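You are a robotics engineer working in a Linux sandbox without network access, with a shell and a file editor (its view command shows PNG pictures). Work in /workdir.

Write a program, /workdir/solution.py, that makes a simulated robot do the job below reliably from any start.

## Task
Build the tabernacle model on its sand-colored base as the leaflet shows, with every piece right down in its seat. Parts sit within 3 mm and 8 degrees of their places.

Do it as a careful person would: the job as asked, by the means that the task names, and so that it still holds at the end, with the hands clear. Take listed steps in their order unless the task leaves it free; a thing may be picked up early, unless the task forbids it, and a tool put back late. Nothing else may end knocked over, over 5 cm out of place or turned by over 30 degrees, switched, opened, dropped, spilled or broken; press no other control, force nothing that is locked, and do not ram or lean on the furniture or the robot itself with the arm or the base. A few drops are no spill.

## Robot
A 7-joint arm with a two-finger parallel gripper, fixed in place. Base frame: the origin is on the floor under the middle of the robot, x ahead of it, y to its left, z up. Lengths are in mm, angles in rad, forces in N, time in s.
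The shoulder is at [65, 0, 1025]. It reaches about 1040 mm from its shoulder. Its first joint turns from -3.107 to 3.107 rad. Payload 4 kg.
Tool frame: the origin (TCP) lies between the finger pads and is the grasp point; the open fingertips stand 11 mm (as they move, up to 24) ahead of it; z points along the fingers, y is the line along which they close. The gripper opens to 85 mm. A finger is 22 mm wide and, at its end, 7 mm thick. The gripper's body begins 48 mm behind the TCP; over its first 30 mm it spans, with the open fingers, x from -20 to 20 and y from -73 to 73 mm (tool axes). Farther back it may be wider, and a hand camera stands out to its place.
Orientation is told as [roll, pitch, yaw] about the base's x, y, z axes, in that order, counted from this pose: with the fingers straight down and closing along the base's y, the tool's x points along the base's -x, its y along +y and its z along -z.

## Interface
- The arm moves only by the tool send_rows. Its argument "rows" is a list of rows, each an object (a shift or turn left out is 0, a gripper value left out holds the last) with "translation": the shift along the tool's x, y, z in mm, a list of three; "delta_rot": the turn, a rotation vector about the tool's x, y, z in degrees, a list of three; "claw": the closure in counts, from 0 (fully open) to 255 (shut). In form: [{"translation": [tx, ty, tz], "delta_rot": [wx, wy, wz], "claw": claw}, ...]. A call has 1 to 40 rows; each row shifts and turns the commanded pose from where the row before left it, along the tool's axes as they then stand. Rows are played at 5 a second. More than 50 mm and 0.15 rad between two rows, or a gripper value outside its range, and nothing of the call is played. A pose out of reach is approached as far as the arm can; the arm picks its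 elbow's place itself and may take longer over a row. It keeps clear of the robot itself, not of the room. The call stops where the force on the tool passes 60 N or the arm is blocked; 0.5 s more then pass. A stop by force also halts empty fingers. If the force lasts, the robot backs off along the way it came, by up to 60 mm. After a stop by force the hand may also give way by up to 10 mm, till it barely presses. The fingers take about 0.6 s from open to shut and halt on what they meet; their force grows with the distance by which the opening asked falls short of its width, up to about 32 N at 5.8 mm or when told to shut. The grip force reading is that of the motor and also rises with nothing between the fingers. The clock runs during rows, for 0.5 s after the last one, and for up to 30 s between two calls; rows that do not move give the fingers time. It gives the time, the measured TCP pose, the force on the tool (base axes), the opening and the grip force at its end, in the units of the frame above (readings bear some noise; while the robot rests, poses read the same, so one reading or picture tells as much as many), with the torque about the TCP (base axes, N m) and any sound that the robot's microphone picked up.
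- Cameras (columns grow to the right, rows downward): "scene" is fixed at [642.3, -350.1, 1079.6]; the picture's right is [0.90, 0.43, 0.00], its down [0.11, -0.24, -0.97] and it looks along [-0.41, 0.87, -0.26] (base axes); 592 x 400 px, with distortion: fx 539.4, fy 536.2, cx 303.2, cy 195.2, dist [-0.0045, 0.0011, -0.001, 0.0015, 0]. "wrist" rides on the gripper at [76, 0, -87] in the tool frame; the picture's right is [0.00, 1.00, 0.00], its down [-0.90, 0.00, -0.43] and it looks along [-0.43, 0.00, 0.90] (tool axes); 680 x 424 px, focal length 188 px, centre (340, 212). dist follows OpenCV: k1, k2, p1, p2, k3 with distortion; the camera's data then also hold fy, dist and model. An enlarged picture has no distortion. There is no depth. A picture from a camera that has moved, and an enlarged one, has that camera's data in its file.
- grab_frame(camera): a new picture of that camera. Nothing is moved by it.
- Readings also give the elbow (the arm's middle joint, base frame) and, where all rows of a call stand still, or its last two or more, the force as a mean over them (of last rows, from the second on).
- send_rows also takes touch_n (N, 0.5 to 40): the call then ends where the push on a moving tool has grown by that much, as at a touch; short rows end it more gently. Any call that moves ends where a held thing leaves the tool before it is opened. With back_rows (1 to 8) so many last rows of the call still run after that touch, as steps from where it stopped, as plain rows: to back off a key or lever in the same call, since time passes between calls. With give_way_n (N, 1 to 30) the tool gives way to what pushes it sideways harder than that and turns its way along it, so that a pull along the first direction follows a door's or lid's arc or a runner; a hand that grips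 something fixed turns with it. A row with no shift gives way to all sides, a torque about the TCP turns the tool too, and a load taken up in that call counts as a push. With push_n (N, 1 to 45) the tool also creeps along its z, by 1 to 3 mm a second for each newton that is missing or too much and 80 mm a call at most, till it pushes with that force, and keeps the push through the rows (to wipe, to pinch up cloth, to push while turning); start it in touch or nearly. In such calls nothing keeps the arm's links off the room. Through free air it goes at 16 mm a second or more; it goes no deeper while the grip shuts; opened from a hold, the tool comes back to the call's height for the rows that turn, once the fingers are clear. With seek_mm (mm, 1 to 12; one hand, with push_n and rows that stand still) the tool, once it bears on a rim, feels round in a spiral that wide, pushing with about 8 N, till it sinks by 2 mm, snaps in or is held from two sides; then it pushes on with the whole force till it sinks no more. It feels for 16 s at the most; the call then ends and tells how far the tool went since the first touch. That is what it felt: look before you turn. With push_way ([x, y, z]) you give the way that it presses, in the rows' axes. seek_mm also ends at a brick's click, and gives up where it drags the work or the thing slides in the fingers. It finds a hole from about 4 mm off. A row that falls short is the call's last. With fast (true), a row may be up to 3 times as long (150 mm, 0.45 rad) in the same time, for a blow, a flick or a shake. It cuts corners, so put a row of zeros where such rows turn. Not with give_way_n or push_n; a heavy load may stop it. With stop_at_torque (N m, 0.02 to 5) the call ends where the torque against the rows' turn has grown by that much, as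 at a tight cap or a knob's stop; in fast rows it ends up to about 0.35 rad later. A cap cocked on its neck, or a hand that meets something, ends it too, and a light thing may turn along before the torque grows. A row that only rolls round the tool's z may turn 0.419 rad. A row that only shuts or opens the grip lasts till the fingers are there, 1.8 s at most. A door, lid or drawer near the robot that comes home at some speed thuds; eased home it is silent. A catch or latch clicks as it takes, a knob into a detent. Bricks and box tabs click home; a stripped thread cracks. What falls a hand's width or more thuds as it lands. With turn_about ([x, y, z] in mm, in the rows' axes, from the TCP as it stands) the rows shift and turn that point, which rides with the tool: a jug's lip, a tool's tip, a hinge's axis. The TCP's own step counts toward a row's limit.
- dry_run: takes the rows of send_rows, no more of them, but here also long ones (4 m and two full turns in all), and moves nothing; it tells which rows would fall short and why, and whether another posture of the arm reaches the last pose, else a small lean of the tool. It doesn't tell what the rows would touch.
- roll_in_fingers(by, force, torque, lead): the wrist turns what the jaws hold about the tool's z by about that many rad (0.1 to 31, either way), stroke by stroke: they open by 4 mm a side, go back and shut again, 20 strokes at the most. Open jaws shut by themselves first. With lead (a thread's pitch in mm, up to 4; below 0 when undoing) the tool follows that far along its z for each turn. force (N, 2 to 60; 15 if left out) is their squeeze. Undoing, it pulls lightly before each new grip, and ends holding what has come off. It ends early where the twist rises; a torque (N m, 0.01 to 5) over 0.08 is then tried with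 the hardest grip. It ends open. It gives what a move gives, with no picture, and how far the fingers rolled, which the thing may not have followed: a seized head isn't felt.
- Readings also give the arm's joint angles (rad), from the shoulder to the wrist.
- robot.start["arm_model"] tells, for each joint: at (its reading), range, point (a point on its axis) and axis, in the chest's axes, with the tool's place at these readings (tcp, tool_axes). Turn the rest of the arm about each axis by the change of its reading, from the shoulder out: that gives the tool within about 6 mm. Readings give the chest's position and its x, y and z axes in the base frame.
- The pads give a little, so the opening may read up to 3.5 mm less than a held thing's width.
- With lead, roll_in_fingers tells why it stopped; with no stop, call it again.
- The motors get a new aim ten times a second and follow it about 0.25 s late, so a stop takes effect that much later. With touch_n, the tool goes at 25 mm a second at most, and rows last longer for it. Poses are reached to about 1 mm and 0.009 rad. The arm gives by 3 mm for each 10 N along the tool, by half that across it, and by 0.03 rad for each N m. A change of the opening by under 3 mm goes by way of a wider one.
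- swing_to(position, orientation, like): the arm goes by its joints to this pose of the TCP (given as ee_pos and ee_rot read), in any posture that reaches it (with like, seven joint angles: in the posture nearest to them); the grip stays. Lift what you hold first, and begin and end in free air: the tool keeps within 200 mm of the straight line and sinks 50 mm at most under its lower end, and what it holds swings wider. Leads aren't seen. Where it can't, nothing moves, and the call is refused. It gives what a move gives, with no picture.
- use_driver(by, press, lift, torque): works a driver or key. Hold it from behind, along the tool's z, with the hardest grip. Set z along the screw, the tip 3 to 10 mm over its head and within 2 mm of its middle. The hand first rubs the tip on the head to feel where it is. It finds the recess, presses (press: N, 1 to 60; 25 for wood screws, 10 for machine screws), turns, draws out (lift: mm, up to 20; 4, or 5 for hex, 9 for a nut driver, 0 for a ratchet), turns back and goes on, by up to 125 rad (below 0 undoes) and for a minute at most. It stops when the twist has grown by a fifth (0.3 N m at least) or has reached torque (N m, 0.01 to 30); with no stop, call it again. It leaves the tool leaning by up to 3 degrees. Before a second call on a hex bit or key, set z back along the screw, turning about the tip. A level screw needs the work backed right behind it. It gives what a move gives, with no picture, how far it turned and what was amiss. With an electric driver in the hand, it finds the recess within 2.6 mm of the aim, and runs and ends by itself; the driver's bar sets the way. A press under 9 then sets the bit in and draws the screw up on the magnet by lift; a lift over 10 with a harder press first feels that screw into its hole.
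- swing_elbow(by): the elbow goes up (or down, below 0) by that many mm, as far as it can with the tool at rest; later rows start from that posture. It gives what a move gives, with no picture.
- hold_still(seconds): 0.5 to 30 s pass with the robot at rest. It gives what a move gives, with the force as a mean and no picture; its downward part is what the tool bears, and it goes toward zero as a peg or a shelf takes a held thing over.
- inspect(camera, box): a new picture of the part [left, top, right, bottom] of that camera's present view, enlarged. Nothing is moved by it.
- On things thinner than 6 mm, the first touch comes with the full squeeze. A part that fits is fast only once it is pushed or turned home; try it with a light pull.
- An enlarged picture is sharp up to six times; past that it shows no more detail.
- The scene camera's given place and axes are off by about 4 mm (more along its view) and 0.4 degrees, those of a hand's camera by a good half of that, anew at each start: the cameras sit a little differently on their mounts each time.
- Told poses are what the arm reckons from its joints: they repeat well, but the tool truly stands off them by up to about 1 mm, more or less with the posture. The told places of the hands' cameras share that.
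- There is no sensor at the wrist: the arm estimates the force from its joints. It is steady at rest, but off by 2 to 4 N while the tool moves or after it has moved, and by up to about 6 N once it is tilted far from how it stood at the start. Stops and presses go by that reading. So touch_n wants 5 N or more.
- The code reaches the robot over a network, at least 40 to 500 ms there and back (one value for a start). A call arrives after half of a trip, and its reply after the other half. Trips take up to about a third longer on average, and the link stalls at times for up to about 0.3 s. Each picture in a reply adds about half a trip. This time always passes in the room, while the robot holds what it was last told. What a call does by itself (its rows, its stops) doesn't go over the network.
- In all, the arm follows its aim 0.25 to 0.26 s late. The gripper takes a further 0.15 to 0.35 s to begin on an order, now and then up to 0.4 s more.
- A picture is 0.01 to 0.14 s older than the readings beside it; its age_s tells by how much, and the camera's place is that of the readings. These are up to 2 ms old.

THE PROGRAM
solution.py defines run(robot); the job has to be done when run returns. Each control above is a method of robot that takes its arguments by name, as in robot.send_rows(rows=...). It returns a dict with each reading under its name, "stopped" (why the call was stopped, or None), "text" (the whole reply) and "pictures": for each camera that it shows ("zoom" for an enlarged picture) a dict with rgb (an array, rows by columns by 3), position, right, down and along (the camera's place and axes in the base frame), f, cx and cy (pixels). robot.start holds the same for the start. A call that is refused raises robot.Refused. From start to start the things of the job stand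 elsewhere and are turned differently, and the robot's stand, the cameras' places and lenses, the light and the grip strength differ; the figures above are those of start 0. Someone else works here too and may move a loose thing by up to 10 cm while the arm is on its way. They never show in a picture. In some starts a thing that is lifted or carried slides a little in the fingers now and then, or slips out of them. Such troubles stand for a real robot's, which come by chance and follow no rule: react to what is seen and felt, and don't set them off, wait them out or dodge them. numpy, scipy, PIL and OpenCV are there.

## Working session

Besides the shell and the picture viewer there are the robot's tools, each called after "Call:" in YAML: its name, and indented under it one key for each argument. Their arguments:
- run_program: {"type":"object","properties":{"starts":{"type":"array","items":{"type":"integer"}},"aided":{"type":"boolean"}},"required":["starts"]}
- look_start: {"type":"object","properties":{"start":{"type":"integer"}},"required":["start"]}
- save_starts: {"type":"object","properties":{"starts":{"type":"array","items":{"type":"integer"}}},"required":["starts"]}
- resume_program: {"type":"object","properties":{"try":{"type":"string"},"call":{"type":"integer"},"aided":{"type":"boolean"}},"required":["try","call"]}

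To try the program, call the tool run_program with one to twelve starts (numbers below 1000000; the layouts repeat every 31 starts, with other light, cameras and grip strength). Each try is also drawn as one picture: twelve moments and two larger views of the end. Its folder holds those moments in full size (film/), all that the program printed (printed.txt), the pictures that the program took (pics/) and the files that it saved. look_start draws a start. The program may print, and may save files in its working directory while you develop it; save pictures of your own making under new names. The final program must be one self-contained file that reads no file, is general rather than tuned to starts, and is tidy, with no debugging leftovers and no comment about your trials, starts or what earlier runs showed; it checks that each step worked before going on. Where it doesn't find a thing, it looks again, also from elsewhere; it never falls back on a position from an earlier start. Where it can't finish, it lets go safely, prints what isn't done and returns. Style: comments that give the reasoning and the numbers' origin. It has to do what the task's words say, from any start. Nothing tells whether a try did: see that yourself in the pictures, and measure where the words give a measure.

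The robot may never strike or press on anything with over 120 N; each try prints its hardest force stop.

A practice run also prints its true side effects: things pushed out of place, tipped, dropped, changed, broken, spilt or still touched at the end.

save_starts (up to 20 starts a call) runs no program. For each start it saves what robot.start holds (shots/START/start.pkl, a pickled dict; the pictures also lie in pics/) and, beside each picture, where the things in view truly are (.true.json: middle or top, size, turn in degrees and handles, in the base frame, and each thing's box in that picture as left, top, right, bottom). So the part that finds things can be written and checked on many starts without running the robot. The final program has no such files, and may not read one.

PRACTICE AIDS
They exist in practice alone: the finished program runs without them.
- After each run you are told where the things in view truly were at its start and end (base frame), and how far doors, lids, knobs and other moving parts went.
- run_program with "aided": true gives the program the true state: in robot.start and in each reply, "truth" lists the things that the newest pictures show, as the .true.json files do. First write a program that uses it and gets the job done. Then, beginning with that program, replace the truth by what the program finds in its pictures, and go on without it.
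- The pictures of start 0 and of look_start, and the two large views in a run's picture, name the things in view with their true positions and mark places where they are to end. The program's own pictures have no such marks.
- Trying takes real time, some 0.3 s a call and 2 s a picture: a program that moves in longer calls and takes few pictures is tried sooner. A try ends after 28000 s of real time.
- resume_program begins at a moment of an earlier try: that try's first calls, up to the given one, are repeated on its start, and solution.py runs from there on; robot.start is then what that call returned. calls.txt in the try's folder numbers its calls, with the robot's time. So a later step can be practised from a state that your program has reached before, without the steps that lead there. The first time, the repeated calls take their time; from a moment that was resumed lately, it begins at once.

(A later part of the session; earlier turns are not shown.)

```bash
cd /workdir && sed -n 268,335p src/f_job.py
```

```text
                if sought and norm(spot - centre) < 480 and not grown(wide.draw(self.pieces()), 4)[v, u]:
                    region = spot + np.array(list(both(55, 55, 25)))
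                    if close is None or not close.shows(close.pixels(region)).all():
                        close = self.arm.look(region, 4)
                    score, piece = self.identify(close, spot, sought)
                    if score > FOUND + 0.15:
                        self.add(piece)
                    elif score > FOUND - 0.1:
                        doubtful.append((score, piece))
        return [piece for _, piece in sorted(doubtful, key=lambda d: -d[0])]

    def survey(self, wides):
        """Locates the pieces as they are laid out, and maps the table. A doubtful match gets a closer look."""
        for wide, centre in self.overviews():
            wides.append(wide)
            for guess in self.recognise(wide, centre)[:10]:
                if self.missing(guess.kind):
                    self.go_to_view(viewpoint(guess.middle, 240))
                    view = self.arm.look(corners(guess.shape, guess.pose, 35), 4)
                    kinds = {seat.kind for seat in self.seats if seat.kind.shape.colour == guess.shape.colour}
                    score, piece = self.identify(view, guess.middle, filter(self.missing, kinds))
                    if score > FOUND + 0.08:
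                        self.add(piece)
            if not any(self.missing(seat.kind) for seat in self.seats):
                break
        self.table = Table(self.table_z, wides, self.things())

    def look_round(self, spot, kind):
        """Close views of a spot from three sides, and the fixed camera's; wide enough for a piece of this kind."""
        region, views = spot + np.array(list(both(*[kind.shape.radius + 25] * 2, 35))), []
        for around, tilt in ((90, -15), (180, 25), (270, -15)):
            self.go_to_view(viewpoint(spot, 240, around, tilt))
            views.append(self.arm.look(region, 4))
        return views + self.from_aside(region)

    def study(self, spot, kind):
        """The piece of this kind near a spot, or None. One that seems to lie well off it is looked at once more."""
        for _ in range(2):
            score, T, shape = fit_anyhow(self.look_round(spot, kind), kind, spot, self.table_z, self.pieces())
            piece = Piece(kind, T, shape, astray=True, studied=True)
            if not FOUND - 0.15 < score < FOUND + 0.25 or norm((piece.middle - spot)[:2]) < 30:
                break
            spot = np.r_[piece.middle[:2], spot[2]]
        return piece if score > FOUND else None

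    def seek(self, kind):
        """Seeks a piece that fell, was moved or was overlooked, starting from where one was last seen."""
        near, tried = self.base[:3, 3] if self.last_seen is None else self.last_seen, []
        for wide, _ in self.overviews(near):
            spots = [spot for cue in [kind.shape.colour] + ['water'] * (kind is BASIN)
                     for spot, _ in find_spots(wide, cue, self.table_z + 15, self.pieces())
                     if self.table.inset(spot) > -30 and norm((spot - SHOULDER)[:2]) < 850]
            for _ in range(3):
                spots = [spot for spot in spots if all(norm(spot - other) > 30 for other in tried)]
                if spots:
                    tried.append(min(spots, key=lambda spot: norm(spot - near) + 250 * self.table.cluttered(spot)))
                    piece = self.study(tried[-1], kind)
                    if piece:
                        self.loose.append(piece)
                        return

    def measure(self, piece):
        """Measures a piece afresh from close by; tells whether it is there as it was thought to be."""
        view, others = self.arm.look(corners(piece.shape, piece.pose, 16), 5), self.pieces(but=piece)
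        yaws = (0, -5, 5, -12, 12) if piece.kind.turns or tilt_of(piece.pose) > 1 else (0,)
        score, T = match(view, piece.shape, [turned_about(piece.middle, Z * rad(yaw)) @ piece.pose for yaw in yaws],
                         15, others)
        studied, piece.studied = piece.studied, False
```

```bash
cd /workdir && sed -n 1,340p src/c_vision.py
```

```text
# --------------------------------------------------------------------------------------------------------- seeing

# Colours are told by a = ln(red / green) and b = ln(green / blue), which shade leaves alone. Each rule gives how far
# a pixel lies inside that colour's region, once the colour cast is taken out so that the table top reads TABLE_HUE.
TABLE_HUE = np.array([-0.125, 0.04])
COLOURS = {
    'table': lambda a, b: 0.085 - np.hypot(a - TABLE_HUE[0], 0.8 * (b - TABLE_HUE[1])),
    'sand': lambda a, b: 0.11 - np.hypot(a - 0.16, 0.9 * (b - 0.28)),
    'gold': lambda a, b: np.minimum(b - a - 0.26, b - 0.42) / 2,
    'copper': lambda a, b: np.minimum(np.minimum(a - 0.26, 0.8 * a + b - 0.64), 1.5 * a + 0.22 - b) / 1.5,
    'purple': lambda a, b: np.minimum(a - 0.05, -b - 0.28) / 1.5,
    'blue': lambda a, b: np.minimum(-a - 0.08, -b - 0.36) / 1.5,
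    'water': lambda a, b: np.minimum(-a - 0.27, 0.15 - abs(b + 0.25)),
}


@dataclass
class Lens:
    """What is learnt about a camera: how it really sits on its mount, and how it shows the table top."""
    mount: np.ndarray = field(default_factory=pose)
    cast: np.ndarray = field(default_factory=lambda: np.zeros(2))
    brightness: float = 120.0


def camera_of(picture):
    axes = np.column_stack([picture[k] for k in ('right', 'down', 'along')])
    return pose(picture['position'], Rotation.from_matrix(axes).as_matrix())


@dataclass
class View:
    """A picture, the pose of its camera (x right, y down, z ahead), and the hand as it stood."""
    rgb: np.ndarray
    f: float
    centre: np.ndarray
    told: np.ndarray
    lens: Lens
    tool: np.ndarray
    width: float            # the gripper's opening
    masks: dict = field(default_factory=dict)

    @classmethod
    def of(cls, picture, lens, tool, width):
        rgb = cv2.GaussianBlur(np.asarray(picture['rgb'], np.float32), (0, 0), 0.7)
        centre = np.array([picture['cx'], picture['cy']]) - 0.5
        return cls(rgb, picture['f'], centre, camera_of(picture), lens, tool, width)

    @property
    def camera(self):
        return self.told @ self.lens.mount

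    @property
    def hand(self):
        return [(fingers(round(self.width)), self.tool)]

    def pixels(self, points):
        local = apply(inverse(self.camera), points)
        return self.centre + self.f * local[..., :2] / np.maximum(local[..., 2:], 1)

    def scale(self, point):
        """Pixels to the mm at this point."""
        return self.f / max(apply(inverse(self.camera), point)[2], 1)

    def at_height(self, pixels, z):
        rays = (np.asarray(pixels) - self.centre) / self.f @ self.camera[:3, :2].T + self.camera[:3, 2]
        return self.camera[:3, 3] + rays * (z - self.camera[2, 3]) / np.minimum(rays[..., 2:], -1e-3)

    def shows(self, pixels, margin=0):
        return np.all((pixels >= margin) & (pixels <= np.array(self.rgb.shape[1::-1]) - 1 - margin), axis=-1)

    def patch(self, point, radius, scale):
        """The part of the picture round a point, at no more than `scale` pixels to the mm."""
        k = min(1.0, scale / self.scale(point))
        rgb = cv2.resize(self.rgb, None, fx=k, fy=k, interpolation=cv2.INTER_AREA)
        corners = (self.pixels(point + np.array(list(both(radius, radius, radius))) * 0.8) + 0.5) * k - 0.5
        size = np.array(rgb.shape[1::-1])
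        low = np.clip(corners.min(axis=0), 0, size - 4).astype(int)
        high = np.clip(corners.max(axis=0), low + 4, size).astype(int)
        return replace(self, rgb=rgb[low[1]:high[1], low[0]:high[0]], f=self.f * k,
                       centre=(self.centre + 0.5) * k - 0.5 - low, masks={})

    def hues(self):
        log = np.log(cv2.GaussianBlur(self.rgb, (0, 0), 0.6) + 5)
        return log[..., 0] - log[..., 1], log[..., 1] - log[..., 2]

    def colour(self, name):
        """For each pixel, from 0 to 1, whether it has this colour."""
        inside = COLOURS[name](*[hue - np.float32(cast) for hue, cast in zip(self.hues, self.lens.cast)])
        return np.clip(0.5 + inside / 0.06, 0, 1) * (self.rgb.max(axis=2) > 22)

    def likely(self, name):
        """As colour, but anything in deep shade, where hues fail, may have it too unless it is the table."""
        shade = np.clip((0.7 - self.rgb.max(axis=2) / self.lens.brightness) / 0.15, 0, 1) * (1 - self.colour('table'))
        return np.maximum(self.colour(name), 0.6 * shade)

    def near(self, name):
        if name not in self.masks:      # the basin's rim is so thin that its water may be all the colour that shows
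            self.masks[name] = grown(np.maximum(self.likely(name), self.colour('water') * (name == 'copper')), 3)
        return self.masks[name]

    def tones(self):
        """Brightness and two hues, weighted so that a step of like size is equally telling in each."""
        r, g, b = cv2.split(np.log(self.rgb + 25))
        return cv2.merge([(r + g + b) / 3, 1.5 * (r - g), g - b])

    def draw(self, things, plain=False):
        """The mask of these (shape, pose) pairs; with plain, of the parts that show their main colour."""
        mask = np.zeros(self.rgb.shape[:2], np.uint8)
        to_camera = inverse(self.camera)
        for shape, T in things:
            C = to_camera @ T
            upside_seen = inverse(C)[2, 3] > shape.high[2]
            for solid in sorted(shape.solids, key=lambda s: s.plain != upside_seen):
                local = apply(C, solid.corners)
                if local[:, 2].max() > 5:
                    uv = self.centre + self.f * local[:, :2] / np.maximum(local[:, 2:], 5)
                    hull = cv2.convexHull(np.clip(uv * 8, -1e5, 1e5).astype(np.int32))
                    cv2.fillConvexPoly(mask, hull, int(solid.plain or not plain), cv2.LINE_8, 3)
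        return mask

    def edges(self, shape, T, others=()):
        """Points and directions of the shape's edges that this picture should show, and which are creases."""
        eye = self.camera[:3, 3]
        index = shape.edges_seen_from(apply(inverse(T), eye))
        points = apply(T, shape.points[index])
        keep = self.shows(self.pixels(points), 3)
        if shape is BASE:       # it lies under all else, and its rims fade close to other things
            clear = 1 - grown(self.draw([*self.hand, *others]), round(0.8 * self.scale(T[:3, 3])))
            keep &= sample(clear, self.pixels(points)[None])[0] > 0
        else:
            for other, place in [*self.hand, *others]:
                back = inverse(place)
                keep[keep] = ~other.hides(apply(back, points[keep]), apply(back, eye))
        return shape.points[index[keep]], shape.tangents[index[keep]], shape.dark[index[keep]]


def sample(image, pixels):
    pixels = np.asarray(pixels, np.float32)
    return cv2.remap(image, pixels[..., 0], pixels[..., 1], cv2.INTER_LINEAR, borderMode=cv2.BORDER_REPLICATE)


def grown(mask, pixels):
    return cv2.dilate(mask, cv2.getStructuringElement(cv2.MORPH_ELLIPSE, (2 * pixels + 1,) * 2))


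def across(view, points, tangents):
    """The pixels of edge points; the direction in the picture that is to the edge's left, seen from above; and how
    much each point counts, which is little on an edge that runs along the line of sight."""
    uv = view.pixels(points)
    along = unit(view.pixels(points + 0.2 * tangents) - uv)
    return uv, along[..., ::-1] * (1, -1), norm(np.cross(unit(points - view.camera[:3, 3]), tangents), axis=-1)


def edge_strength(view, colour, pixels, normals, dark):
    """From 0 to 1, how clearly the picture has an edge of a thing of this colour across these normals.

    Where `dark`, the edge is a crease: the base's shaded side, or a groove in a wall.
    """
    step = sample(view.tones, pixels + normals) - sample(view.tones, pixels - normals)
    if colour == 'sand':
        # Sand is warmer than the rims, which may look darker or glare. In the walls' shade they are just brighter.
        left = sample(view.rgb[..., 0], pixels + 2 * normals) / view.lens.brightness
        rim = step[..., 1] + step[..., 2] - step[..., 0] * np.clip((0.8 - left) / 0.2, 0, 1)
        size = np.maximum(np.where(dark, step[..., 0], rim), 0)
        return size / (size + 0.12)
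    size = norm(step, axis=-1)
    if dark.any():
        left, middle, right = (sample(view.tones, pixels + side * normals)[..., 0] for side in (-2.5, 0, 2.5))
        size = np.where(dark, 2 * np.maximum((left + right) / 2 - 0.3 * abs(left - right) - middle, 0), size)
    return size / (size + 0.15) * (0.15 + 0.85 * sample(view.near(colour), pixels))


@dataclass
class Fit:
    pose: np.ndarray
    support: float = 0.0    # the share of the expected edge points that the picture bears out
    count: int = 0          # how many were expected


class Trace:
    """The places in one picture where a shape's edges are found, within `reach` mm of where a pose puts them."""

    def __init__(self, view, shape, T, edges, reach):
        self.view, (self.points, tangents, dark) = view, edges
        scale = view.scale(apply(T, shape.middle))
        uv, self.normals, self.counts = across(view, apply(T, self.points), tangents @ T[:3, :3].T)
        sweep = max(reach * scale, 2)
        steps = np.arange(-np.ceil(sweep) - 1, np.ceil(sweep) + 1.1, 0.5)
        strength = edge_strength(view, shape.colour, uv[:, None] + steps[:, None] * self.normals[:, None],
                                 self.normals[:, None], dark[:, None])
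        before, here, after = strength[:, :-2], strength[:, 1:-1], strength[:, 2:]
        peaks = here * ((here >= before) & (here > after))
        best = np.arange(len(uv)), (peaks * np.exp(-0.5 * (steps[1:-1] / sweep) ** 2)).argmax(axis=1)
        curve = np.minimum(before[best] - 2 * here[best] + after[best], -1e-6)
        offset = steps[1:-1][best[1]] + np.clip(0.25 * (before[best] - after[best]) / curve, -0.3, 0.3)
        self.found, self.trust = uv + offset[:, None] * self.normals, np.clip((peaks[best] - 0.2) / 0.3, 0, 1)
        self.outlier, self.noise = 0.35 * sweep / scale, max(0.4, 0.8 / scale)

    def misses(self, T, frame):
        """How far each point is off in mm, how that changes with the six moves in `frame`, and its weight."""
        view, points = self.view, apply(T, self.points)
        local = apply(inverse(view.camera), points)
        miss = ((self.found - view.pixels(points)) * self.normals).sum(axis=1) * local[:, 2] / view.f
        pull = np.c_[self.normals, -(self.normals * local[:, :2]).sum(axis=1) / local[:, 2]]
        pull = pull @ view.camera[:3, :3].T @ frame[:3, :3]
        # Neighbouring points err together, so each counts as if good to 0.5 mm only.
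        weight = self.counts * self.trust / (1 + (miss / self.outlier) ** 2) / 0.5 ** 2
        return miss, np.c_[pull, np.cross(apply(inverse(frame), points), pull)], weight

    def borne_out(self, T):
        return self.trust * np.exp(-0.5 * (self.misses(T, T)[0] / self.noise) ** 2)


def refine(views, shape, T, slack, others=(), frame=None, reaches=(2, 1.3, 0.9, 0.7), expected=None, drift=0.3):
    """Moves a shape until its edges lie on those of the pictures.

    slack is how far it may be off the expected pose (one sigma): three shifts in mm and three turns in degrees, along
    the axes of `frame` (by default those of the room, through the shape's origin). Edges are sought within each of
    the reaches (mm) in turn. The arm's reckoning errs with its posture, so each picture after the first may be
    shifted as a whole, by about `drift` mm.
    """
    expected = T if expected is None else expected
    frame = pose(expected[:3, 3]) if frame is None else frame
    stiffness = np.diag(np.r_[slack[:3], rad(slack[3:]), 1e-3, 1e-3, [drift] * 2 * (len(views) - 1)] ** -2.0)
    drifts = np.zeros((len(views), 2))

    def seen_in(k):
        return shifted(T, views[k].camera[:3, :2] @ drifts[k])

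    for turn, reach in enumerate(reaches):
        if turn % 2 == 0:
            edges = [view.edges(shape, T, others) for view in views]
        traces = {k: Trace(view, shape, seen_in(k), edges[k], reach)
                  for k, view in enumerate(views) if len(edges[k][0]) >= 12}
        if not traces:
            return Fit(T)
        for _ in range(4):
            moved = inverse(frame) @ T @ inverse(expected) @ frame
            matrix, pull = stiffness, -stiffness @ np.r_[moved[:3, 3], cv2.Rodrigues(moved[:3, :3])[0][:, 0], *drifts]
            for k, trace in traces.items():
                miss, rates, weight = trace.misses(seen_in(k), frame)
                rates = np.c_[rates, np.kron(np.eye(len(views))[k], trace.normals)]
                matrix, pull = matrix + rates.T * weight @ rates, pull + rates.T * weight @ miss
            step = np.linalg.solve(matrix, pull)
            T, drifts = frame @ pose(step[:3], step[3:6]) @ inverse(frame) @ T, drifts + step[6:].reshape(-1, 2)
    borne_out = np.concatenate([trace.borne_out(seen_in(k)) for k, trace in traces.items()])
    return Fit(T, np.average(borne_out, weights=np.concatenate([t.counts for t in traces.values()])), len(borne_out))


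def slide_search(view, shape, seeds, reach, others=(), detail=1.3):
    """Slides each seed pose level, by up to `reach`, to where its outline best covers the shape's colour.

    The score is an intersection over union within 4 mm of the outline; parts of another colour (bread, water, the
    altars' tops) count where the picture shows neither the main colour nor the table. Gives (score, pose), best first.
    """
    middle = apply(seeds[0], shape.middle)
    patch = view.patch(middle, 1.15 * shape.radius + 1.3 * reach + 8, detail)
    scale = patch.scale(middle)
    pad = round(reach * scale)
    seen = 1 - grown(patch.draw([*patch.hand, *others]), 1)
    main = patch.colour(shape.colour)
    masks = 1, main, patch.likely(shape.colour), (1 - main) * (1 - patch.colour('table'))
    seen, main, likely, other = (np.pad(np.float32(seen * mask), pad) for mask in masks)
    results = []
    for T in seeds:
        whole, plain = patch.draw([(shape, T)]), patch.draw([(shape, T)], plain=True)
        if whole.sum() < 12:
            continue
        near = grown(whole, max(2, round(4 * scale)))
        u, v, w, h = cv2.boundingRect(near)
        right, trim, stray, area = (
            cv2.matchTemplate(a[v:v + h + 2 * pad, u:u + w + 2 * pad], np.float32(b[v:v + h, u:u + w]), cv2.TM_CCORR)
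            for a, b in ((likely, plain), (other, whole - plain), (main, near - whole), (seen, whole)))
        _, score, _, at = cv2.minMaxLoc((right + trim) / np.maximum(area + stray, 0.5 * whole.sum()))
        middle = apply(T, shape.middle)
        by = patch.at_height(patch.pixels(middle) + np.array(at) - pad, middle[2]) - middle if pad else np.zeros(3)
        results.append((score, shifted(T, by)))
    return sorted(results, key=lambda r: -r[0])


def overlap(views, shape, T, others=()):
    scores = [score for view in views for score, _ in slide_search(view, shape, [T], 0, others, detail=3)]
    return max(0.0, np.mean(scores or 0))


def edge_search(view, shape, poses, others=()):
    """Scores poses that lie near the first by the edges under them, coarsely. Gives the scores."""
    middle = apply(poses[0], shape.middle)
    patch = view.patch(middle, shape.radius + 40, 1.5)
    points, tangents, dark = patch.edges(shape, poses[0], others)
    if len(points) < 12:
        return np.zeros(len(poses))
    pick = np.linspace(0, len(points) - 1, min(len(points), 240)).astype(int)
    poses = np.array(poses)
    turned = poses[:, :3, :3].transpose(0, 2, 1)
    uv, normals, counts = across(patch, points[pick] @ turned + poses[:, None, :3, 3], tangents[pick] @ turned)
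    return np.average(edge_strength(patch, shape.colour, uv, normals, dark[pick]) * patch.shows(uv), 1, counts)


def nudges(T, frame, *axes):
    """T moved by every combination of (axis, values): axes 0 to 2 shift in mm, 3 to 5 turn in degrees. T comes first."""
    poses = [T]
    for values in itertools.product(*[values for _, values in axes]):
        move = np.zeros(6)
        move[[axis for axis, _ in axes]] = values
        poses.append(frame @ pose(move[:3], rad(move[3:])) @ inverse(frame) @ T)
    return poses


def spot_base(view, table_z, others=()):
    """Seeks the base anywhere in a wide picture, in a map of the table's plane. Gives (score, pose) pairs."""
    cell, half = 3.0, 380
    origin = np.r_[view.at_height(view.centre, table_z)[:2].clip(-600, 600) - half * cell, table_z + BASE_HEIGHT]
    ground = origin + cell * np.dstack([*np.meshgrid(*[np.arange(2 * half)] * 2), np.zeros((2 * half,) * 2)])
    uv = view.pixels(ground)
    seen = view.shows(uv) * sample(np.float32(1 - grown(view.draw([*view.hand, *others]), 3)), uv)
    sand, table = (np.float32(sample(np.float32(view.colour(c)), uv) * seen) for c in ('sand', 'table'))
    if sand.sum() < 300:
        return []
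    results = []
    for yaw in rad(np.arange(0, 180, 4)):
        local = cell * np.dstack(np.meshgrid(*[np.arange(-66, 67)] * 2)) @ pose(turn=Z * yaw)[:2, :2]
        out = (abs(local) - (165, 62.5)).max(axis=2)
        inside, around = (np.float32(m / m.sum()) for m in (out < 0, (out > 3) & (out < 20)))
        score = cv2.matchTemplate(sand - table, inside, cv2.TM_CCORR) + \
            cv2.matchTemplate(table - sand, around, cv2.TM_CCORR)
        _, top, _, at = cv2.minMaxLoc(score)
        results.append((top, pose(origin + cell * np.array([at[0] + 66, at[1] + 66, 0]), Z * yaw)))
    return sorted(results, key=lambda r: -r[0])


BASE_REACHES = (3, 2.2, 1.5, 1, 0.7, 0.6)


def fit_base(view, T, reach, slack, riders=(), others=()):
    """Fits the base's rims and outline, from a pose that may be `reach` mm off.
```

```bash
cd /workdir && sed -n 340,660p src/c_vision.py
```

```text
    riders are the pieces on it, as (shape, pose in its frame); they and the others hide parts of it.
    """
    def hiding(place):
        return [*others, *[(shape, place @ P) for shape, P in riders]]

    if reach:
        shifts = np.arange(-reach, reach + 1, 1.5)
        poses = nudges(T, T, (0, shifts), (1, shifts), (5, np.arange(-2, 3) * reach / 12))
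        T = poses[edge_search(view, BASE, poses, hiding(T)).argmax()]
    return refine([view], BASE, T, slack, hiding(T), reaches=BASE_REACHES)


def calibrate(sightings, lens):
    """Finds how the camera sits on its mount from views of the base, which has to come out at one level place in all.

    sightings are (view, pose of the base as fitted in it). Gives the base's pose and the worst disagreement in mm.
    """
    marks = np.array(list(both(120, 50, 0)))[::2]
    seen = [(view.told, apply(inverse(view.camera) @ T, marks)) for view, T in sightings]
    first = sightings[0][1]

    def unpack(x):
        return pose(x[:3], x[3:6]), pose(first[:3, 3] + x[6:9], Z * (heading(first) + x[9]))

    def misses(x):
        mount, base = unpack(x)
        return np.array([apply(told @ mount, local) - apply(base, marks) for told, local in seen])

    # The arm's poses are good to about 0.5 mm; the mount is stated as good to about 2.5 mm and 0.25 degrees.
    x = least_squares(lambda x: np.r_[misses(x).ravel() / (0.5 * np.sqrt(len(marks))), x[:3] / 2.5, x[3:6] / rad(0.25)],
                      np.zeros(10), x_scale=[1, 1, 1, .005, .005, .005, 1, 1, 1, .005]).x
    lens.mount, base = unpack(x)
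    return base, norm(misses(x).mean(axis=1), axis=1).max()


def register(view, base):
    """Corrects a fixed camera's pose so that it shows the base where that is known to be; tells whether it does."""
    facing = pose(base[:3, 3], view.camera[:3, :3])
    shifts = np.arange(-22.0, 23)       # three times what 4 mm and 0.4 degrees come to at a metre
    poses = nudges(base, facing, (0, shifts), (1, shifts))
    fit = refine([view], BASE, poses[edge_search(view, BASE, poses).argmax()], (5, 5, 6, 0.4, 0.4, 0.4), (), facing,
                 BASE_REACHES)
    view.lens.mount = inverse(view.told) @ base @ inverse(fit.pose) @ view.camera
    return fit.support > 0.35


def learn_cast(view, lens):
    """Takes the colour cast from the table top, the only large blue-green thing."""
    a, b = view.hues
    table = (a < -0.03) & (a > -0.25) & (abs(b - TABLE_HUE[1]) < 0.12) & (view.rgb[..., 1] > 60)
    if table.sum() > 3000:
        lens.cast = np.array([np.median(a[table]), np.median(b[table])]) - TABLE_HUE
        lens.brightness = np.median(view.rgb[..., 1][table])


def find_spots(view, cue, height, others=()):
    """Places, taken to be at this height, of things that the known things don't account for.

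    The cue is a colour, or 'island' for anything of a piece's size that has bare table all round it. Each place comes
    with its distance from bare table, which is long for the floor and for the leaflet's pictures.
    """
    scale = view.f / (view.camera[2, 3] - height)
    table = np.float32(view.colour('table'))
    unknown = 1 - grown(view.draw([*view.hand, *others]), max(1, round(3 * scale)))
    if cue == 'island':
        _, _, stats, middles = cv2.connectedComponentsWithStats(np.uint8(table < 0.5))
        pixels = middles[(stats[:, 4] > 150 * scale ** 2) & (stats[:, 4] < 7000 * scale ** 2)]
    else:
        blur = 16 if cue in ('purple', 'blue') else 6       # wide enough for the spot to come to the thing's middle
        dense = cv2.GaussianBlur(np.float32(view.colour(cue) * unknown), (0, 0), blur * scale)
        pixels = np.argwhere((dense == grown(dense, round(14 * scale))) & (dense > 0.07))[:, ::-1]
    inland = cv2.distanceTransform(np.uint8(cv2.blur(table, (5, 5)) < 0.7), cv2.DIST_L2, 3) / scale
    return [(view.at_height((u, v), height), inland[v, u]) for u, v in np.rint(pixels).astype(int)
            if unknown[v, u] and inland[v, u] < 110]


def rating(views, shape, fit, others):
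    """From 0 to 1, how well a fit's edges and outline together agree with the pictures."""
    weight = 0.5 if shape.pitch else 1      # a wall's end faces mirror the room and seldom look golden
    return fit.support ** (1.5 - weight) * overlap(views, shape, fit.pose, others) ** weight


STANDING_SLACK = (2, 2, 0.3, 0.3, 0.3, 6)


def match(view, shape, seeds, reach, others=(), slack=STANDING_SLACK):
    """The best fit of a shape near the seed poses: its rating and its pose."""
    best = 0.0, seeds[0]
    starts = [T for score, T in slide_search(view, shape, seeds, reach, others)[:3] if score > 0.4]
    pitch = shape.pitch if tilt_of(seeds[0]) < 10 else 0
    if pitch and starts:            # an outline seen edge on tells little about the place along the length
        along = apply(inverse(starts[0]), seeds[0][:3, 3])[0]
        starts = [starts[0] @ pose(X * (along + x)) for x in np.arange(-reach, reach + 1, pitch / 3)]
    for T in starts:
        fit = refine([view], shape, T, slack, others, reaches=(3, 2, 1.3, 0.9, 0.7, 0.7))
        doubt = 0.004 * norm((fit.pose - seeds[0])[:2, 3]) if pitch else 0
        best = max(best, (rating([view], shape, fit, others) - doubt, fit.pose), key=lambda r: r[0])
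    return best


def upright_poses(kind, place):
    return [pose(place, Z * rad(yaw)) for yaw in (np.arange(0, 360 / kind.turns, 10) if kind.turns else [0])]


def simplest_fit(views, shape, expected, frame, accounts, others):
    """The best of several accounts of where a piece is. One camera tells distance poorly, so each has to earn its freedom.

    An account is (handicap, slack as for refine, nudges to search, how many of the best of those to refine).
    """
    best, top = None, -1
    for handicap, slack, axes, tries in accounts:
        if top > 0.92 - handicap:       # no picture rates higher
            break
        poses = nudges(expected, frame, *axes)
        ends = np.array([apply(T, shape.corners[[0, -1]]).ravel() for T in poses])
        starts = [0]
        for i in np.argsort(-sum(edge_search(view, shape, poses, others) for view in views))[:60]:
            if len(starts) < tries and norm(ends[starts] - ends[i], axis=1).min() > 3:
                starts.append(i)
        for i in starts:
            fit = refine(views, shape, poses[i], slack, others, frame, (2, 1.4, 1, 0.7, 0.6, 0.6), expected, drift=1)
            score = fit.support * np.sqrt(overlap(views, shape, fit.pose, others)) - handicap
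            if score > top:
                best, top = fit, score
    return best


def fit_held(views, shape, grip, others=()):
    """Where a piece sits in the fingers, starting from `grip`, its pose in the tool's frame. Gives a Fit in that frame.

    It sits as it did; or its weight has slid it down; or it has also turned on the pads, and shifted along them by a
    little, or by as much as their width.
    """
    tool = views[0].tool
    pads = pose(apply(tool, Z * (fingertips(views[0].width) - 8)), Z * np.arctan2(-tool[0, 1], tool[1, 1]))
    slides = (2, np.arange(-21, 7, 1.5))
    knocks = [slides, (0, np.arange(-4.5, 5, 1.5)), (4, np.arange(-15, 16, 2.5))]
    slips = [(2, np.arange(-24, 7, 2)), (0, np.arange(-20, 21, 2)), (4, np.arange(-15, 16, 5))]
    accounts = [(0, (0.12, 0.3, 0.25, 0.2, 0.15, 0.3), [], 1),
                (0.02, (0.12, 0.3, 3, 0.2, 0.15, 0.3), [slides], 3),
                (0.05, (0.6, 0.4, 2.5, 0.3, 2, 0.3), knocks, 6),
                (0.1, (5, 0.4, 5, 0.3, 5, 0.3), slips, 10)]
    fit = simplest_fit(views, shape, tool @ grip, pads, accounts, others)
    return replace(fit, pose=inverse(tool) @ fit.pose)


def fit_seated(views, shape, goal, others=()):
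    """Where a piece is that should be at its goal: right down; or down but leaning; or caught higher up and askew."""
    leans = [(3, (-6, -3, 0, 3, 6)), (4, (-6, -3, 0, 3, 6))]
    askew = [(2, np.arange(2, 15, 2)), (3, np.arange(-15, 16, 5)), (4, np.arange(-15, 16, 5))]
    return simplest_fit(views, shape, goal, goal,
                        [(0, (0.3, 0.3, 0.15, 0.5, 0.5, 1), [], 1), (0.04, (0.2, 0.2, 0.15, 3, 3, 1), leans, 3),
                         (0.12, (0.6, 0.6, 4, 5, 5, 2), askew, 6)], others)


def is_gone(view, shape, T, others):
    """Whether the picture shows mostly bare table or base where a piece should be."""
    area = view.draw([(shape, T)]) * (1 - view.draw([*view.hand, *others])) > 0
    return area.sum() > 30 and np.maximum(view.colour('table'), view.colour('sand'))[area].mean() > 0.55


def evidence(views, colour, points, others):
    """From -1 to 1, how far the pictures agree that a thing of this colour, not one of the others, is at each point."""
    votes = []
    for view in views:
        bare = np.maximum(view.colour('table'), view.colour('sand'))
        vote = np.where(view.draw([*view.hand, *others]), 0.3, np.maximum(view.likely(colour), 0.2) - 1.2 * bare)
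        uv = view.pixels(points)
        votes.append(np.where(view.shows(uv), sample(np.float32(vote), uv), 0.3))
    return (np.min(votes, axis=0) + np.mean(votes, axis=0)) / 2


def likely_poses(views, shape, spot, table_z, others, walkers=3000):
    """Poses near a spot, any way up, that put a shape where the pictures have its colour; the best first.

    Many poses start at random and climb by chance steps, through a volume of evidence that is less and less blurred.
    """
    cell, half = 2.0, round(shape.radius / 2 + 22)
    origin = np.array([*spot[:2] - half * cell, table_z - 3 * cell])
    grid = origin + cell * np.moveaxis(np.indices((2 * half, 2 * half, 64)), 0, -1)
    volume = evidence(views, shape.colour, grid.reshape(-1, 64, 3), others).reshape(grid.shape[:3])
    volume[grid[..., 2] < table_z - 1] = -1
    seeds = grid[volume > 0.5]
    if len(seeds) < 20:
        return []
    chance = np.random.default_rng(0)
    surface = chance.dirichlet(np.full(3, 0.5), 2000)[:, None] @ chance.choice(shape.points, (2000, 3))
    surface = surface[np.min([s.depth(surface[:, 0]) for s in shape.solids], axis=0) < 0, 0]
    marks = np.r_[chance.choice(surface, 40), chance.choice(shape.points, 60)] - shape.middle
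    places, turns = chance.choice(seeds, walkers), Rotation.random(walkers, chance).as_matrix()

    def rate(field, places, turns):
        cells = np.rint((marks @ turns.transpose(0, 2, 1) + places[:, None] - origin) / cell).astype(int)
        return field.ravel()[np.ravel_multi_index(np.moveaxis(cells, -1, 0), field.shape, 'clip')].mean(axis=1)

    for blur in (5, 2.5, 1):
        field = gaussian_filter(volume, blur / cell)
        scores = rate(field, places, turns)
        for _ in range(40):
            stride = blur * chance.exponential(size=(walkers, 1))
            tried = (places + stride * chance.normal(size=(walkers, 3)) / 2,
                     Rotation.from_rotvec(stride * chance.normal(size=(walkers, 3)) / shape.radius).as_matrix() @ turns)
            new = rate(field, *tried)
            better = new > scores
            places[better], turns[better], scores[better] = tried[0][better], tried[1][better], new[better]
    return [pose(places[i], turns[i]) @ pose(-shape.middle) for i in np.argsort(-scores)[:walkers // 3]]


def levelled(kind, T, limit):
    """T turned about the piece's middle onto the underside that is within `limit` degrees of level, if there is one."""
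    downs = [like[:3, :3] @ down for down, _ in kind.undersides for like in kind.likenesses(T)]
    turn = turn_onto(min(downs, key=lambda down: down[2]), -Z)
    return turned_about(apply(T, kind.shape.middle), turn) @ T if norm(turn) < rad(limit) else None


def spun_level(kind, T):
    """For a round piece, the likeness whose y is level."""
    if kind.turns or abs(T[2, 2]) > 0.999:
        return T
    return T @ pose(turn=Z * np.arctan2(-T[2, 1], -T[2, 0]))


def other_way_up(views, kind, T, others):
    """Whether a piece is the other way up than T has it. The chest's outline doesn't tell, only its open mouth.

    The open face bears out some 0.8 of the mouth's edge; the closed one, by its glints, up to 0.35.
    """
    def weight(P):
        fit = refine(views, CHEST_MOUTH, P, (0.4, 0.4, 0.4, 0.5, 0.5, 0.5), others, reaches=(1, 0.7))
        return fit.count * (fit.support - 0.47)

    return kind is CHEST and weight(T @ kind.flip) > weight(T)


def fit_anyhow(views, kind, spot, table_z, others):
    """The best account of a piece near a spot, any way up: its rating, its pose, and the shape that shows of it."""
    def fitted(T, shape=kind.shape, slack=(4, 4, 4, 10, 10, 10), handicap=0.04):
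        frame = pose(apply(T, shape.middle))
        fit = refine(views, shape, T, slack, others, frame, (4, 3, 2, 1.4, 1, 0.7), drift=0.7)
        return np.sqrt(fit.support) * overlap(views, shape, fit.pose, others) - handicap, fit.pose, shape

    def fitted_flat(T):     # a piece mostly comes to lie so; one that leans on something has to be borne out better
        return fitted(T, kind.shape, (3, 3, 0.1, 0.1, 0.1, 6), -0.02)

    def over_table(T):
        return lowest([(kind.shape, T)]) - table_z

    # A view in which other things cover the spot would only count against the right account.
    patch = spot + 0.6 * kind.shape.radius * np.array(list(itertools.product((-1, 0, 1), (-1, 0, 1), [0])))
    clear = [1 - sample(np.float32(view.draw(others)), view.pixels(patch)).mean() for view in views]
    views = [view for view, share in zip(views, clear) if share >= 0.35 * max(clear)]
    starts = []
    for T in likely_poses(views, kind.shape, spot, table_z, others):
        if len(starts) < 30 and all(
                norm(apply(T, kind.shape.middle) - apply(S, kind.shape.middle)) > 6 or
                norm(turn_between(S, kind.nearest_likeness(T, S))) > rad(20) for S in starts):
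            starts.append(T)
    lying = [T for T, _ in kind.at_rest(np.r_[spot[:2], table_z], 10)]
    lying = [T for view in views[:3] for score, T in slide_search(view, kind.shape, lying, 45, others, 0.8)[:3] if score > 0.6]
    accounts = sorted([*map(fitted, starts + lying), *map(fitted_flat, lying)], key=lambda a: -a[0])
    for T in [T for _, T, _ in accounts[:6]] + [T @ kind.flip for _, T, _ in accounts[:3]]:
        accounts.append(fitted(T))
        T = levelled(kind, spun_level(kind, accounts[-1][1]), 8)
        if T is not None and over_table(T) < 3:     # nothing else that it could lie on is so low
            accounts.append(fitted_flat(shifted(T, -Z * over_table(T))))
        elif T is not None:
            shapes = [kind.shape, kind.seated] if tilt_of(T) < 1 else [kind.shape]
            accounts += [fitted(T, shape, (3, 3, 3, 0.1, 0.1, 6), 0) for shape in shapes]
    score, T, shape = max(accounts, key=lambda a: a[0], default=(0, pose(), kind.shape))
    if 0.3 < score < 0.75:      # nearly right, it may be; the edges draw a fit only from a few degrees off
        tilted = [T @ turned_about(Z * end[2], rad(by) * axis)
                  for end in (shape.low, shape.high) for axis in (X, Y) for by in (-8, 8)]
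        score, T, shape = max([(score, T, shape), *map(fitted, tilted)], key=lambda a: a[0])
    if other_way_up(views, kind, T, others):
        T, shape = T @ kind.flip, kind.shape
    return score, shifted(spun_level(kind, T), Z * max(0, -over_table(T))), shape


class Table:
    """A map of the table top from wide pictures: its edge, and the clutter on it that is no part of the job."""
    cell = 8.0
    UNSEEN, COVERED, TAKEN, BARE = range(4)     # what is known of a cell; of two sightings the later-named one holds

    def __init__(self, z, views, known):
        """known are the things of the job, as (shape, pose) pairs."""
        self.z = z
        self.ground = views[0].at_height(views[0].centre, z) + \
            self.cell * np.dstack([*np.meshgrid(*[np.arange(-90, 91)] * 2), np.zeros((181, 181))])
        states = np.max([self.sighting(view, known) for view in views], axis=0)
        _, patches = cv2.connectedComponents(
            cv2.morphologyEx(np.uint8(states == self.BARE), cv2.MORPH_OPEN, np.ones((4, 4), np.uint8)))
        if (patches > 0).sum() < 100:
            raise Trouble("the table isn't in sight")
        bare = patches == np.bincount(patches[patches > 0]).argmax()
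        on_top = np.concatenate([self.ground[bare], *[apply(T, shape.corners) for shape, T in known]])
        self.rim = ConvexHull(cv2.boxPoints(cv2.minAreaRect(np.float32(on_top[:, :2])))).equations
        self.clutter = self.clutter_of(states)

    def sighting(self, view, known):
        uv = view.pixels(self.ground)
        hand, covered = (sample(grown(view.draw(things), 10), uv) > 0 for things in (view.hand, known))
        bare = sample(np.float32(view.colour('table')), uv) > 0.3
        return np.select([hand | ~view.shows(uv), bare, covered], [self.UNSEEN, self.BARE, self.COVERED], self.TAKEN)

    def clutter_of(self, states):
        """Points on whatever stands, or may stand, on the table. The broader a thing, the taller it is taken to be."""
        taken = np.isin(states, (self.UNSEEN, self.TAKEN)) & (self.inset(self.ground) > 2 * self.cell)
        taken = cv2.morphologyEx(np.uint8(taken), cv2.MORPH_OPEN, np.ones((2, 2), np.uint8))
        height = 45 + 1.5 * self.cell * cv2.distanceTransform(taken, cv2.DIST_L2, 3)
        return np.concatenate([(self.ground + share * height[..., None] * Z)[taken > 0] for share in (0.4, 0.7, 1)])

    def inset(self, points):
        """How far points lie from its edge."""
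        return -(points[..., :2] @ self.rim[:, :2].T + self.rim[:, 2]).max(axis=-1)

    def cluttered(self, point):
        return (norm((self.clutter - point)[:, :2], axis=1) < 12).any()
```

```bash
cd /workdir && grep -n "robot's body\|REFUSED\|PRINT" runs/021_start64/log.txt | cut -c1-260 | tail -20; tail -25 runs/021_start64/log.txt | cut -c1-260
```

```text
834:[617] PRINT laver basin: it isn't in sight
926:[789] PRINT laver basin: it isn't in sight
985:[898]     send_rows 17 {} [-3.2, 528.2, 894.4] F [0.2, -1.6, 2.7] w 85.2 q357 [-0.1, 0.3, 0.3] stopped in row 11: the arm was blocked (arm near the robot's body); the commanded pose is now the measured one
986:[898] REFUSED swing_to it found no way there; nothing moved
987:[898] REFUSED swing_to it found no way there; nothing moved
988:[898] REFUSED swing_to it found no way there; nothing moved
989:[899]     send_rows 8 {} [-2.3, 520.6, 891.5] F [-1.9, -1.0, 1.4] w 85.2 q357 [-0.1, 0.2, 0.2] stopped in row 3: the arm was blocked (arm near the robot's body); the commanded pose is now the measured one
990:[899] PRINT laver basin: the arm didn't arrive (stopped in row 3: the arm was blocked (arm near the robot's body); the commanded pose is now the measured one)
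991:[899] PRINT Stopped: the laver basin could not be seated. Not done: laver basin
[867]     send_rows 17 {} [192.4, 512.2, 914.4] F [-0.6, 0.8, 1.0] w 85.2 q357 [0.0, -0.3, -1.3] 
[869] ANYHOW laver basin 0.42 mid [218.61 530.96 752.74] up [-0.9  -0.    0.44] spot [202.33 509.63 755.02] t5.2
[870]     send_rows 31 {} [42.3, 605.5, 915.4] F [-1.2, 0.2, 3.2] w 85.2 q357 [-0.5, 0.7, 1.2] 
[872]     send_rows 17 {} [38.9, 495.5, 882.9] F [1.4, -1.7, 2.5] w 85.2 q357 [-0.2, 0.4, -0.4] 
[874]     send_rows 17 {} [23.7, 605.4, 914.5] F [-1.5, -4.1, 2.8] w 85.2 q357 [-0.0, -0.2, -1.4] 
[876] ANYHOW laver basin 0.23 mid [  2.95 624.68 750.5 ] up [-0.77  0.    0.64] spot [ 32.95 605.37 755.02] t6.0
[877]     send_rows 11 {} [90.8, 587.6, 1051.1] F [-2.4, -1.1, 1.3] w 85.2 q357 [-0.1, 0.1, -0.6] 
[882]     send_rows 21 {} [110.8, 657.7, 915.7] F [-0.3, -1.8, 0.4] w 85.2 q357 [-0.4, 0.6, 1.3] 
[884]     send_rows 17 {} [93.6, 547.8, 881.7] F [0.0, -1.5, 2.7] w 85.2 q357 [-0.1, 0.2, -0.2] 
[886]     send_rows 17 {} [90.6, 658.0, 914.8] F [-2.4, -0.4, 1.4] w 85.2 q357 [0.1, -0.3, -1.4] 
[888] ANYHOW laver basin 0.23 mid [108.96 668.03 750.82] up [-0. -0.  1.] spot [100.34 658.38 755.02] t6.4
[889]     send_rows 29 {} [126.4, 700.9, 915.8] F [-2.3, -1.2, 3.1] w 85.2 q357 [-0.1, 0.3, 1.5] 
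[891]     send_rows 17 {} [108.7, 591.9, 882.2] F [0.2, -0.2, 2.1] w 85.2 q357 [0.1, -0.1, 0.1] 
[893]     send_rows 17 {} [107.2, 701.9, 915.3] F [-0.7, -0.8, 2.0] w 85.2 q357 [0.3, -0.6, -1.4] 
[895] ANYHOW laver basin 0.24 mid [ 82.19 695.08 750.82] up [0. 0. 1.] spot [117.12 701.61 755.02] t7.0
[896]     send_rows 31 {} [-6.8, 600.2, 914.9] F [-1.2, 1.5, 2.3] w 85.2 q357 [-0.1, 0.3, 1.3] 
[898]     send_rows 17 {} [-3.2, 528.2, 894.4] F [0.2, -1.6, 2.7] w 85.2 q357 [-0.1, 0.3, 0.3] stopped in row 11: the arm was blocked (arm near the robot's body); the commanded pose is now the measured one
[898] REFUSED swing_to it found no way there; nothing moved
[898] REFUSED swing_to it found no way there; nothing moved
[898] REFUSED swing_to it found no way there; nothing moved
[899]     send_rows 8 {} [-2.3, 520.6, 891.5] F [-1.9, -1.0, 1.4] w 85.2 q357 [-0.1, 0.2, 0.2] stopped in row 3: the arm was blocked (arm near the robot's body); the commanded pose is now the measured one
[899] PRINT laver basin: the arm didn't arrive (stopped in row 3: the arm was blocked (arm near the robot's body); the commanded pose is now the measured one)
[899] PRINT Stopped: the laver basin could not be seated. Not done: laver basin
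[900]     send_rows 3 {} [-2.5, 520.9, 891.6] F [-1.5, -1.1, 1.3] w 85.2 q357 [-0.1, 0.2, 0.2] 
[901]     send_rows 4 {} [-2.5, 520.9, 891.7] F [-1.5, -1.0, 1.6] w 85.2 q357 [-0.1, 0.2, 0.2] 
```

```bash
cd /workdir && cat src/a_geometry.py | head -60 && sed -n 100,212p src/b_kit.py
```

```text
"""Builds the tabernacle model: finds the base and the pieces with the hand camera and seats them in the leaflet's order.

Lengths are in mm. A pose is a 4 x 4 matrix. Every piece is described by convex solids; the same description serves
to recognise it, to measure its pose (on the table, in the fingers, in its seat) and to keep the hand clear of it.
"""
import contextlib
import functools
import itertools
from dataclasses import dataclass, field, replace

import cv2
import numpy as np
from scipy.ndimage import gaussian_filter, maximum_filter1d
from scipy.optimize import least_squares
from scipy.spatial import ConvexHull
from scipy.spatial.transform import Rotation

X, Y, Z = np.eye(3)
rad = np.radians
norm = np.linalg.norm


class Trouble(Exception):
    """A step didn't work; looking again may put it right."""


# ---------------------------------------------------------------------------------------------------------- poses

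def pose(place=(0, 0, 0), turn=(0, 0, 0)):
    """The pose at this place, turned by a rotation vector or a rotation matrix."""
    T = np.eye(4)
    turn = np.asarray(turn, float)
    T[:3, :3] = turn if turn.ndim == 2 else cv2.Rodrigues(turn)[0]
    T[:3, 3] = place
    return T


DOWN = pose(turn=np.diag([-1.0, 1, -1]))     # the tool at an orientation of [0, 0, 0]


def inverse(T):
    return pose(-T[:3, :3].T @ T[:3, 3], T[:3, :3].T)


def apply(T, points):
    return np.asarray(points, float) @ T[:3, :3].T + T[:3, 3]


def shifted(T, by):
    return pose(by) @ T


def turned_about(point, turn):
    return pose(point, turn) @ pose(-np.asarray(point, float))


def turn_between(A, B):
    """The rotation vector from pose A to pose B, in A's axes."""
    return Rotation.from_matrix(A[:3, :3].T @ B[:3, :3]).as_rotvec()

TABLE = Kind('bread table', Shape(
    'gold', [box(30, 16, (0.5, 10)), box((9, 15), 14, (10, 22)), box((-15, -9), 14, (10, 22)), box(30, 16, (22, 31))] +
    [lathe([(10.4, 31), (11, 34.5), (9.5, 36)], (x, 0), plain=False) for x in (-7, 7)]),
    2, 10, [(16, 0, 15), (30, 90, 15)], [(30, X, (0, 0, 20)), (16, Y, (0, 0, 26))],
    [(35.5, Z, (0, 0, 18.2)), (16, Y, (0, 0, 6)), (30, X, (0, 0, 6)), (30, X, (0, 0, 27))])
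INCENSE = Kind('incense altar', Shape(
    'gold', [box(16, 16, (0.5, 36)), box(10, 10, (36, 36.2), plain=False)] +
    [lathe([(3.6, 36), (1.4, 40)], at) for at in both(6, 6)]), 4, 10, [(16, 0, 16)], [(16, Y, (0, 0, 22))],
    [(16, Y, (0, 0, 8)), (16, Y, (0, 0, 31)), (39.5, Z, (0, 0, 20.2))])
BRONZE = Kind('bronze altar', Shape(
    'copper', [box(38, 38, (0.5, 32)), box(32, 32, (32, 32.2), plain=False)] +
    [lathe([(4, 32), (1.6, 36)], at) for at in both(17, 17)]), 4, 10, [(38, 0, 14)], [(38, Y, (0, 0, 18))],
    [(38, Y, (x, 0, z)) for x in (-11, 11) for z in (8, 25)] + [(31.5, Z, (0, 12, 16.2))])
FOOT = Kind('laver foot', Shape(
    'copper', [lathe([(20, 0), (22, 1), (22, 14), (17, 16)]), lathe([(17, 16), (16.4, 28)])],
    [outline(11.5, (0, 0), 28, 1.5)]), 0, 10, [(16.5, 0, 17.5)], [(22, Y, (0, 0, 11))],
    [(16.5, Y, (0, 0, 23)), (28, Z, (0, 0, 14))])
BASIN = Kind('laver basin', Shape(
    'copper', [lathe([(9, 0.5), (9, 8)]), lathe([(18, 8), (30, 13), (30, 22)]),
               lathe([(26, 22), (26, 22.1)], plain=False)]), 0, 8, [(30, 0, 10.5)], [(30, Y, (0, 0, 17))],
    [(21.5, Z, (0, 0, 11.2))], rest=4)
PILLAR = Kind('pillar', Shape(
    'gold', [lathe([(10, 0), (12, 1), (12, 68)]), lathe([(5, 68), (5, 77), (2, 80)])]),
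    0, 10, [(12, 0, 44)], [(12, Y, (0, 0, 45))], [(12, Y, (0, 0, z)) for z in (12, 28, 61)] + [(80, Z, (0, 0, 40))], 6)
VEIL, SCREEN = (Kind(name, curtain_shape(colour), 2, 12, [(13, 0, 42)], [(74, X, (0, 0, 56)), (42, X, (0, 0, 35))],
                     [(13, Y, (x, 0, 56)) for x in (-29, 0, 29)] + [(5, Y, (0, 0, 10)), (60, Z, (0, 0, 30))], rest=6)
                for name, colour in (('veil', 'purple'), ('door screen', 'blue')))
SHORT_WALL = Kind('short wall', wall_shape(78, 6), 2, 10, [(6.7, 0, 60)],
                  [(78, X, (0, 0, 45)), (74.5, Z, (0, 0, 37.7))], wall_faces(78), 6, (0, 10, -10))
LONG_WALL = Kind('long wall', wall_shape(100, 8), 2, 10, [(6.7, 0, 60)],
                 [(74.5, Z, (x, 0, 37.7)) for x in (0, 20, -20)],
                 wall_faces(100) + [(74.5, Z, (x, 0, 37.7)) for x in (30, -30)] + [(65, Z, (x, 0, 42.5)) for x in (48, -48)], 6,
                 (0, 7, -7, 15, -15, 25, -25, 35, -35))
FURNITURE = [CHEST, COVER, LAMPSTAND, TABLE, INCENSE, BRONZE, FOOT, BASIN]


@dataclass(eq=False)
class Seat:
    kind: Kind
    place: tuple            # of the seated piece's origin, in the base's frame
    turn: float = 0         # degrees
    rim: object = None      # outer size of the pale rim round a seat in the base
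    on: tuple = ()          # the seats of the pieces that carry this one

    @property
    def pose(self):
        return pose(self.place, Z * rad(self.turn))


def leaflet_order():
    """The seats in the order of the leaflet's steps.

    The base's frame has its origin in the middle of the top, x towards the bronze altar. Its seats are 10 deep.
    """
    chest = Seat(CHEST, (-116, 0, -10), 90, (29.8, 41.6))
    pillars = [Seat(PILLAR, (x, y, -10), 0, 19.7) for x in (-82, 41) for y in (29, -29)]
    foot = Seat(FOOT, (81, 0, -10), 0, 29.7)
    return [chest, Seat(COVER, (-116, 0, 14), 90, on=(chest,)),
            Seat(LAMPSTAND, (-5, -21, -10), 0, (29.8, 21.8)), Seat(TABLE, (-5, 21, -10), 0, (37.8, 23.8)),
            Seat(INCENSE, (-53, 0, -10), 0, (23.8, 23.8)),
            *pillars,
            Seat(VEIL, (-82, 0, 6), 90, on=tuple(pillars[:2])), Seat(SCREEN, (41, 0, 6), 90, on=tuple(pillars[2:])),
            Seat(BRONZE, (134, 0, -10), 0, (45.8, 45.8)), foot, Seat(BASIN, (81, 0, 10), on=(foot,)),
            Seat(SHORT_WALL, (-148.5, 0, -10), 90, (14.6, 57.6)),
            *[Seat(LONG_WALL, (x, y, -10), 0, (79.8, 14.6)) for y in (46, -46) for x in (-103, -1)]]


BASE_HEIGHT = 18


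def base_shape():
    """The marks run so that the sand colour is always on their left: round the top, and backwards round each rim.

    Where a side of the base is in view, the top's edge is no change of colour but a crease.
    """
    top = outline((330, 125), (0, 0), 0, 4)
    top[:, 3] = np.cross(top[:, 1], Z)
    rims = [outline(s.rim, s.place[:2], 0, 2.5) * [[1], [-1], [1], [1]] for s in leaflet_order() if s.rim]
    return Shape('sand', [box(330, 125, (-BASE_HEIGHT, 0))], [top] + rims, True, creases=[top[:, [0, 1, 3, 3]]])


BASE = base_shape()


# ------------------------------------------------------------------------------------------------------- the hand
# In the tool's frame. The outline follows the gripper's stated sizes and its linkage as the cameras show it.

CAMERA_ON_TOOL = pose((75.8, 0, -86.4), np.column_stack([Y, unit(np.array([-.9028, 0, -.43])),
                                                         unit(np.array([-.43, 0, .9028]))]))
WRIST = Shape(None, [lathe([(76, -140), (76, -98), (60, -78)]), box((-55, -30), 44, (-135, -84), spacing=4),
                     box((60, 97), 30, (-135, -83), spacing=4), box((-45, 80), 92, (-160, -135), spacing=4),
                     box(84, 84, (-330, -160), spacing=8)])


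def fingertips(width):
    """How far the fingertips stand ahead of the TCP: they swing on 57 mm links, from 11 when open to 24 when shut."""
    return np.sqrt(57.15 ** 2 - (width / 2 - 4.9) ** 2) - 32


@functools.lru_cache(None)
def fingers(width):
    inner, tip = width / 2, fingertips(width)
    knuckle = 64 + width / 8
    solids = [box(40, 76, (-98, -53), spacing=4)]
    for s in (-1, 1):
        back = ((6.5, 6.5), (11, 6.5), (13, 11), (13, 26), (17, 38), (6.5, 38))
        link = ((inner + 1, tip - 44, 19), (inner + 3, tip - 37.5, 14), (inner + 18, tip - 34, 14),
                (inner + 31, tip - 43, 14), (knuckle, -66, 14), (knuckle, -95, 14), (8, -95, 19.5), (8, -58, 19.5))
        solids += [box(22, (s * inner, s * (inner + 6.6)), (tip - 37.5, tip), spacing=2),
                   Solid([(x, s * (inner + y), tip - b) for y, b in back for x in (-7.5, 7.5)], spacing=2),
                   Solid([(x, s * y, z) for y, z, half in link for x in (-half, half)], spacing=3)]
    return Shape(None, solids)
```

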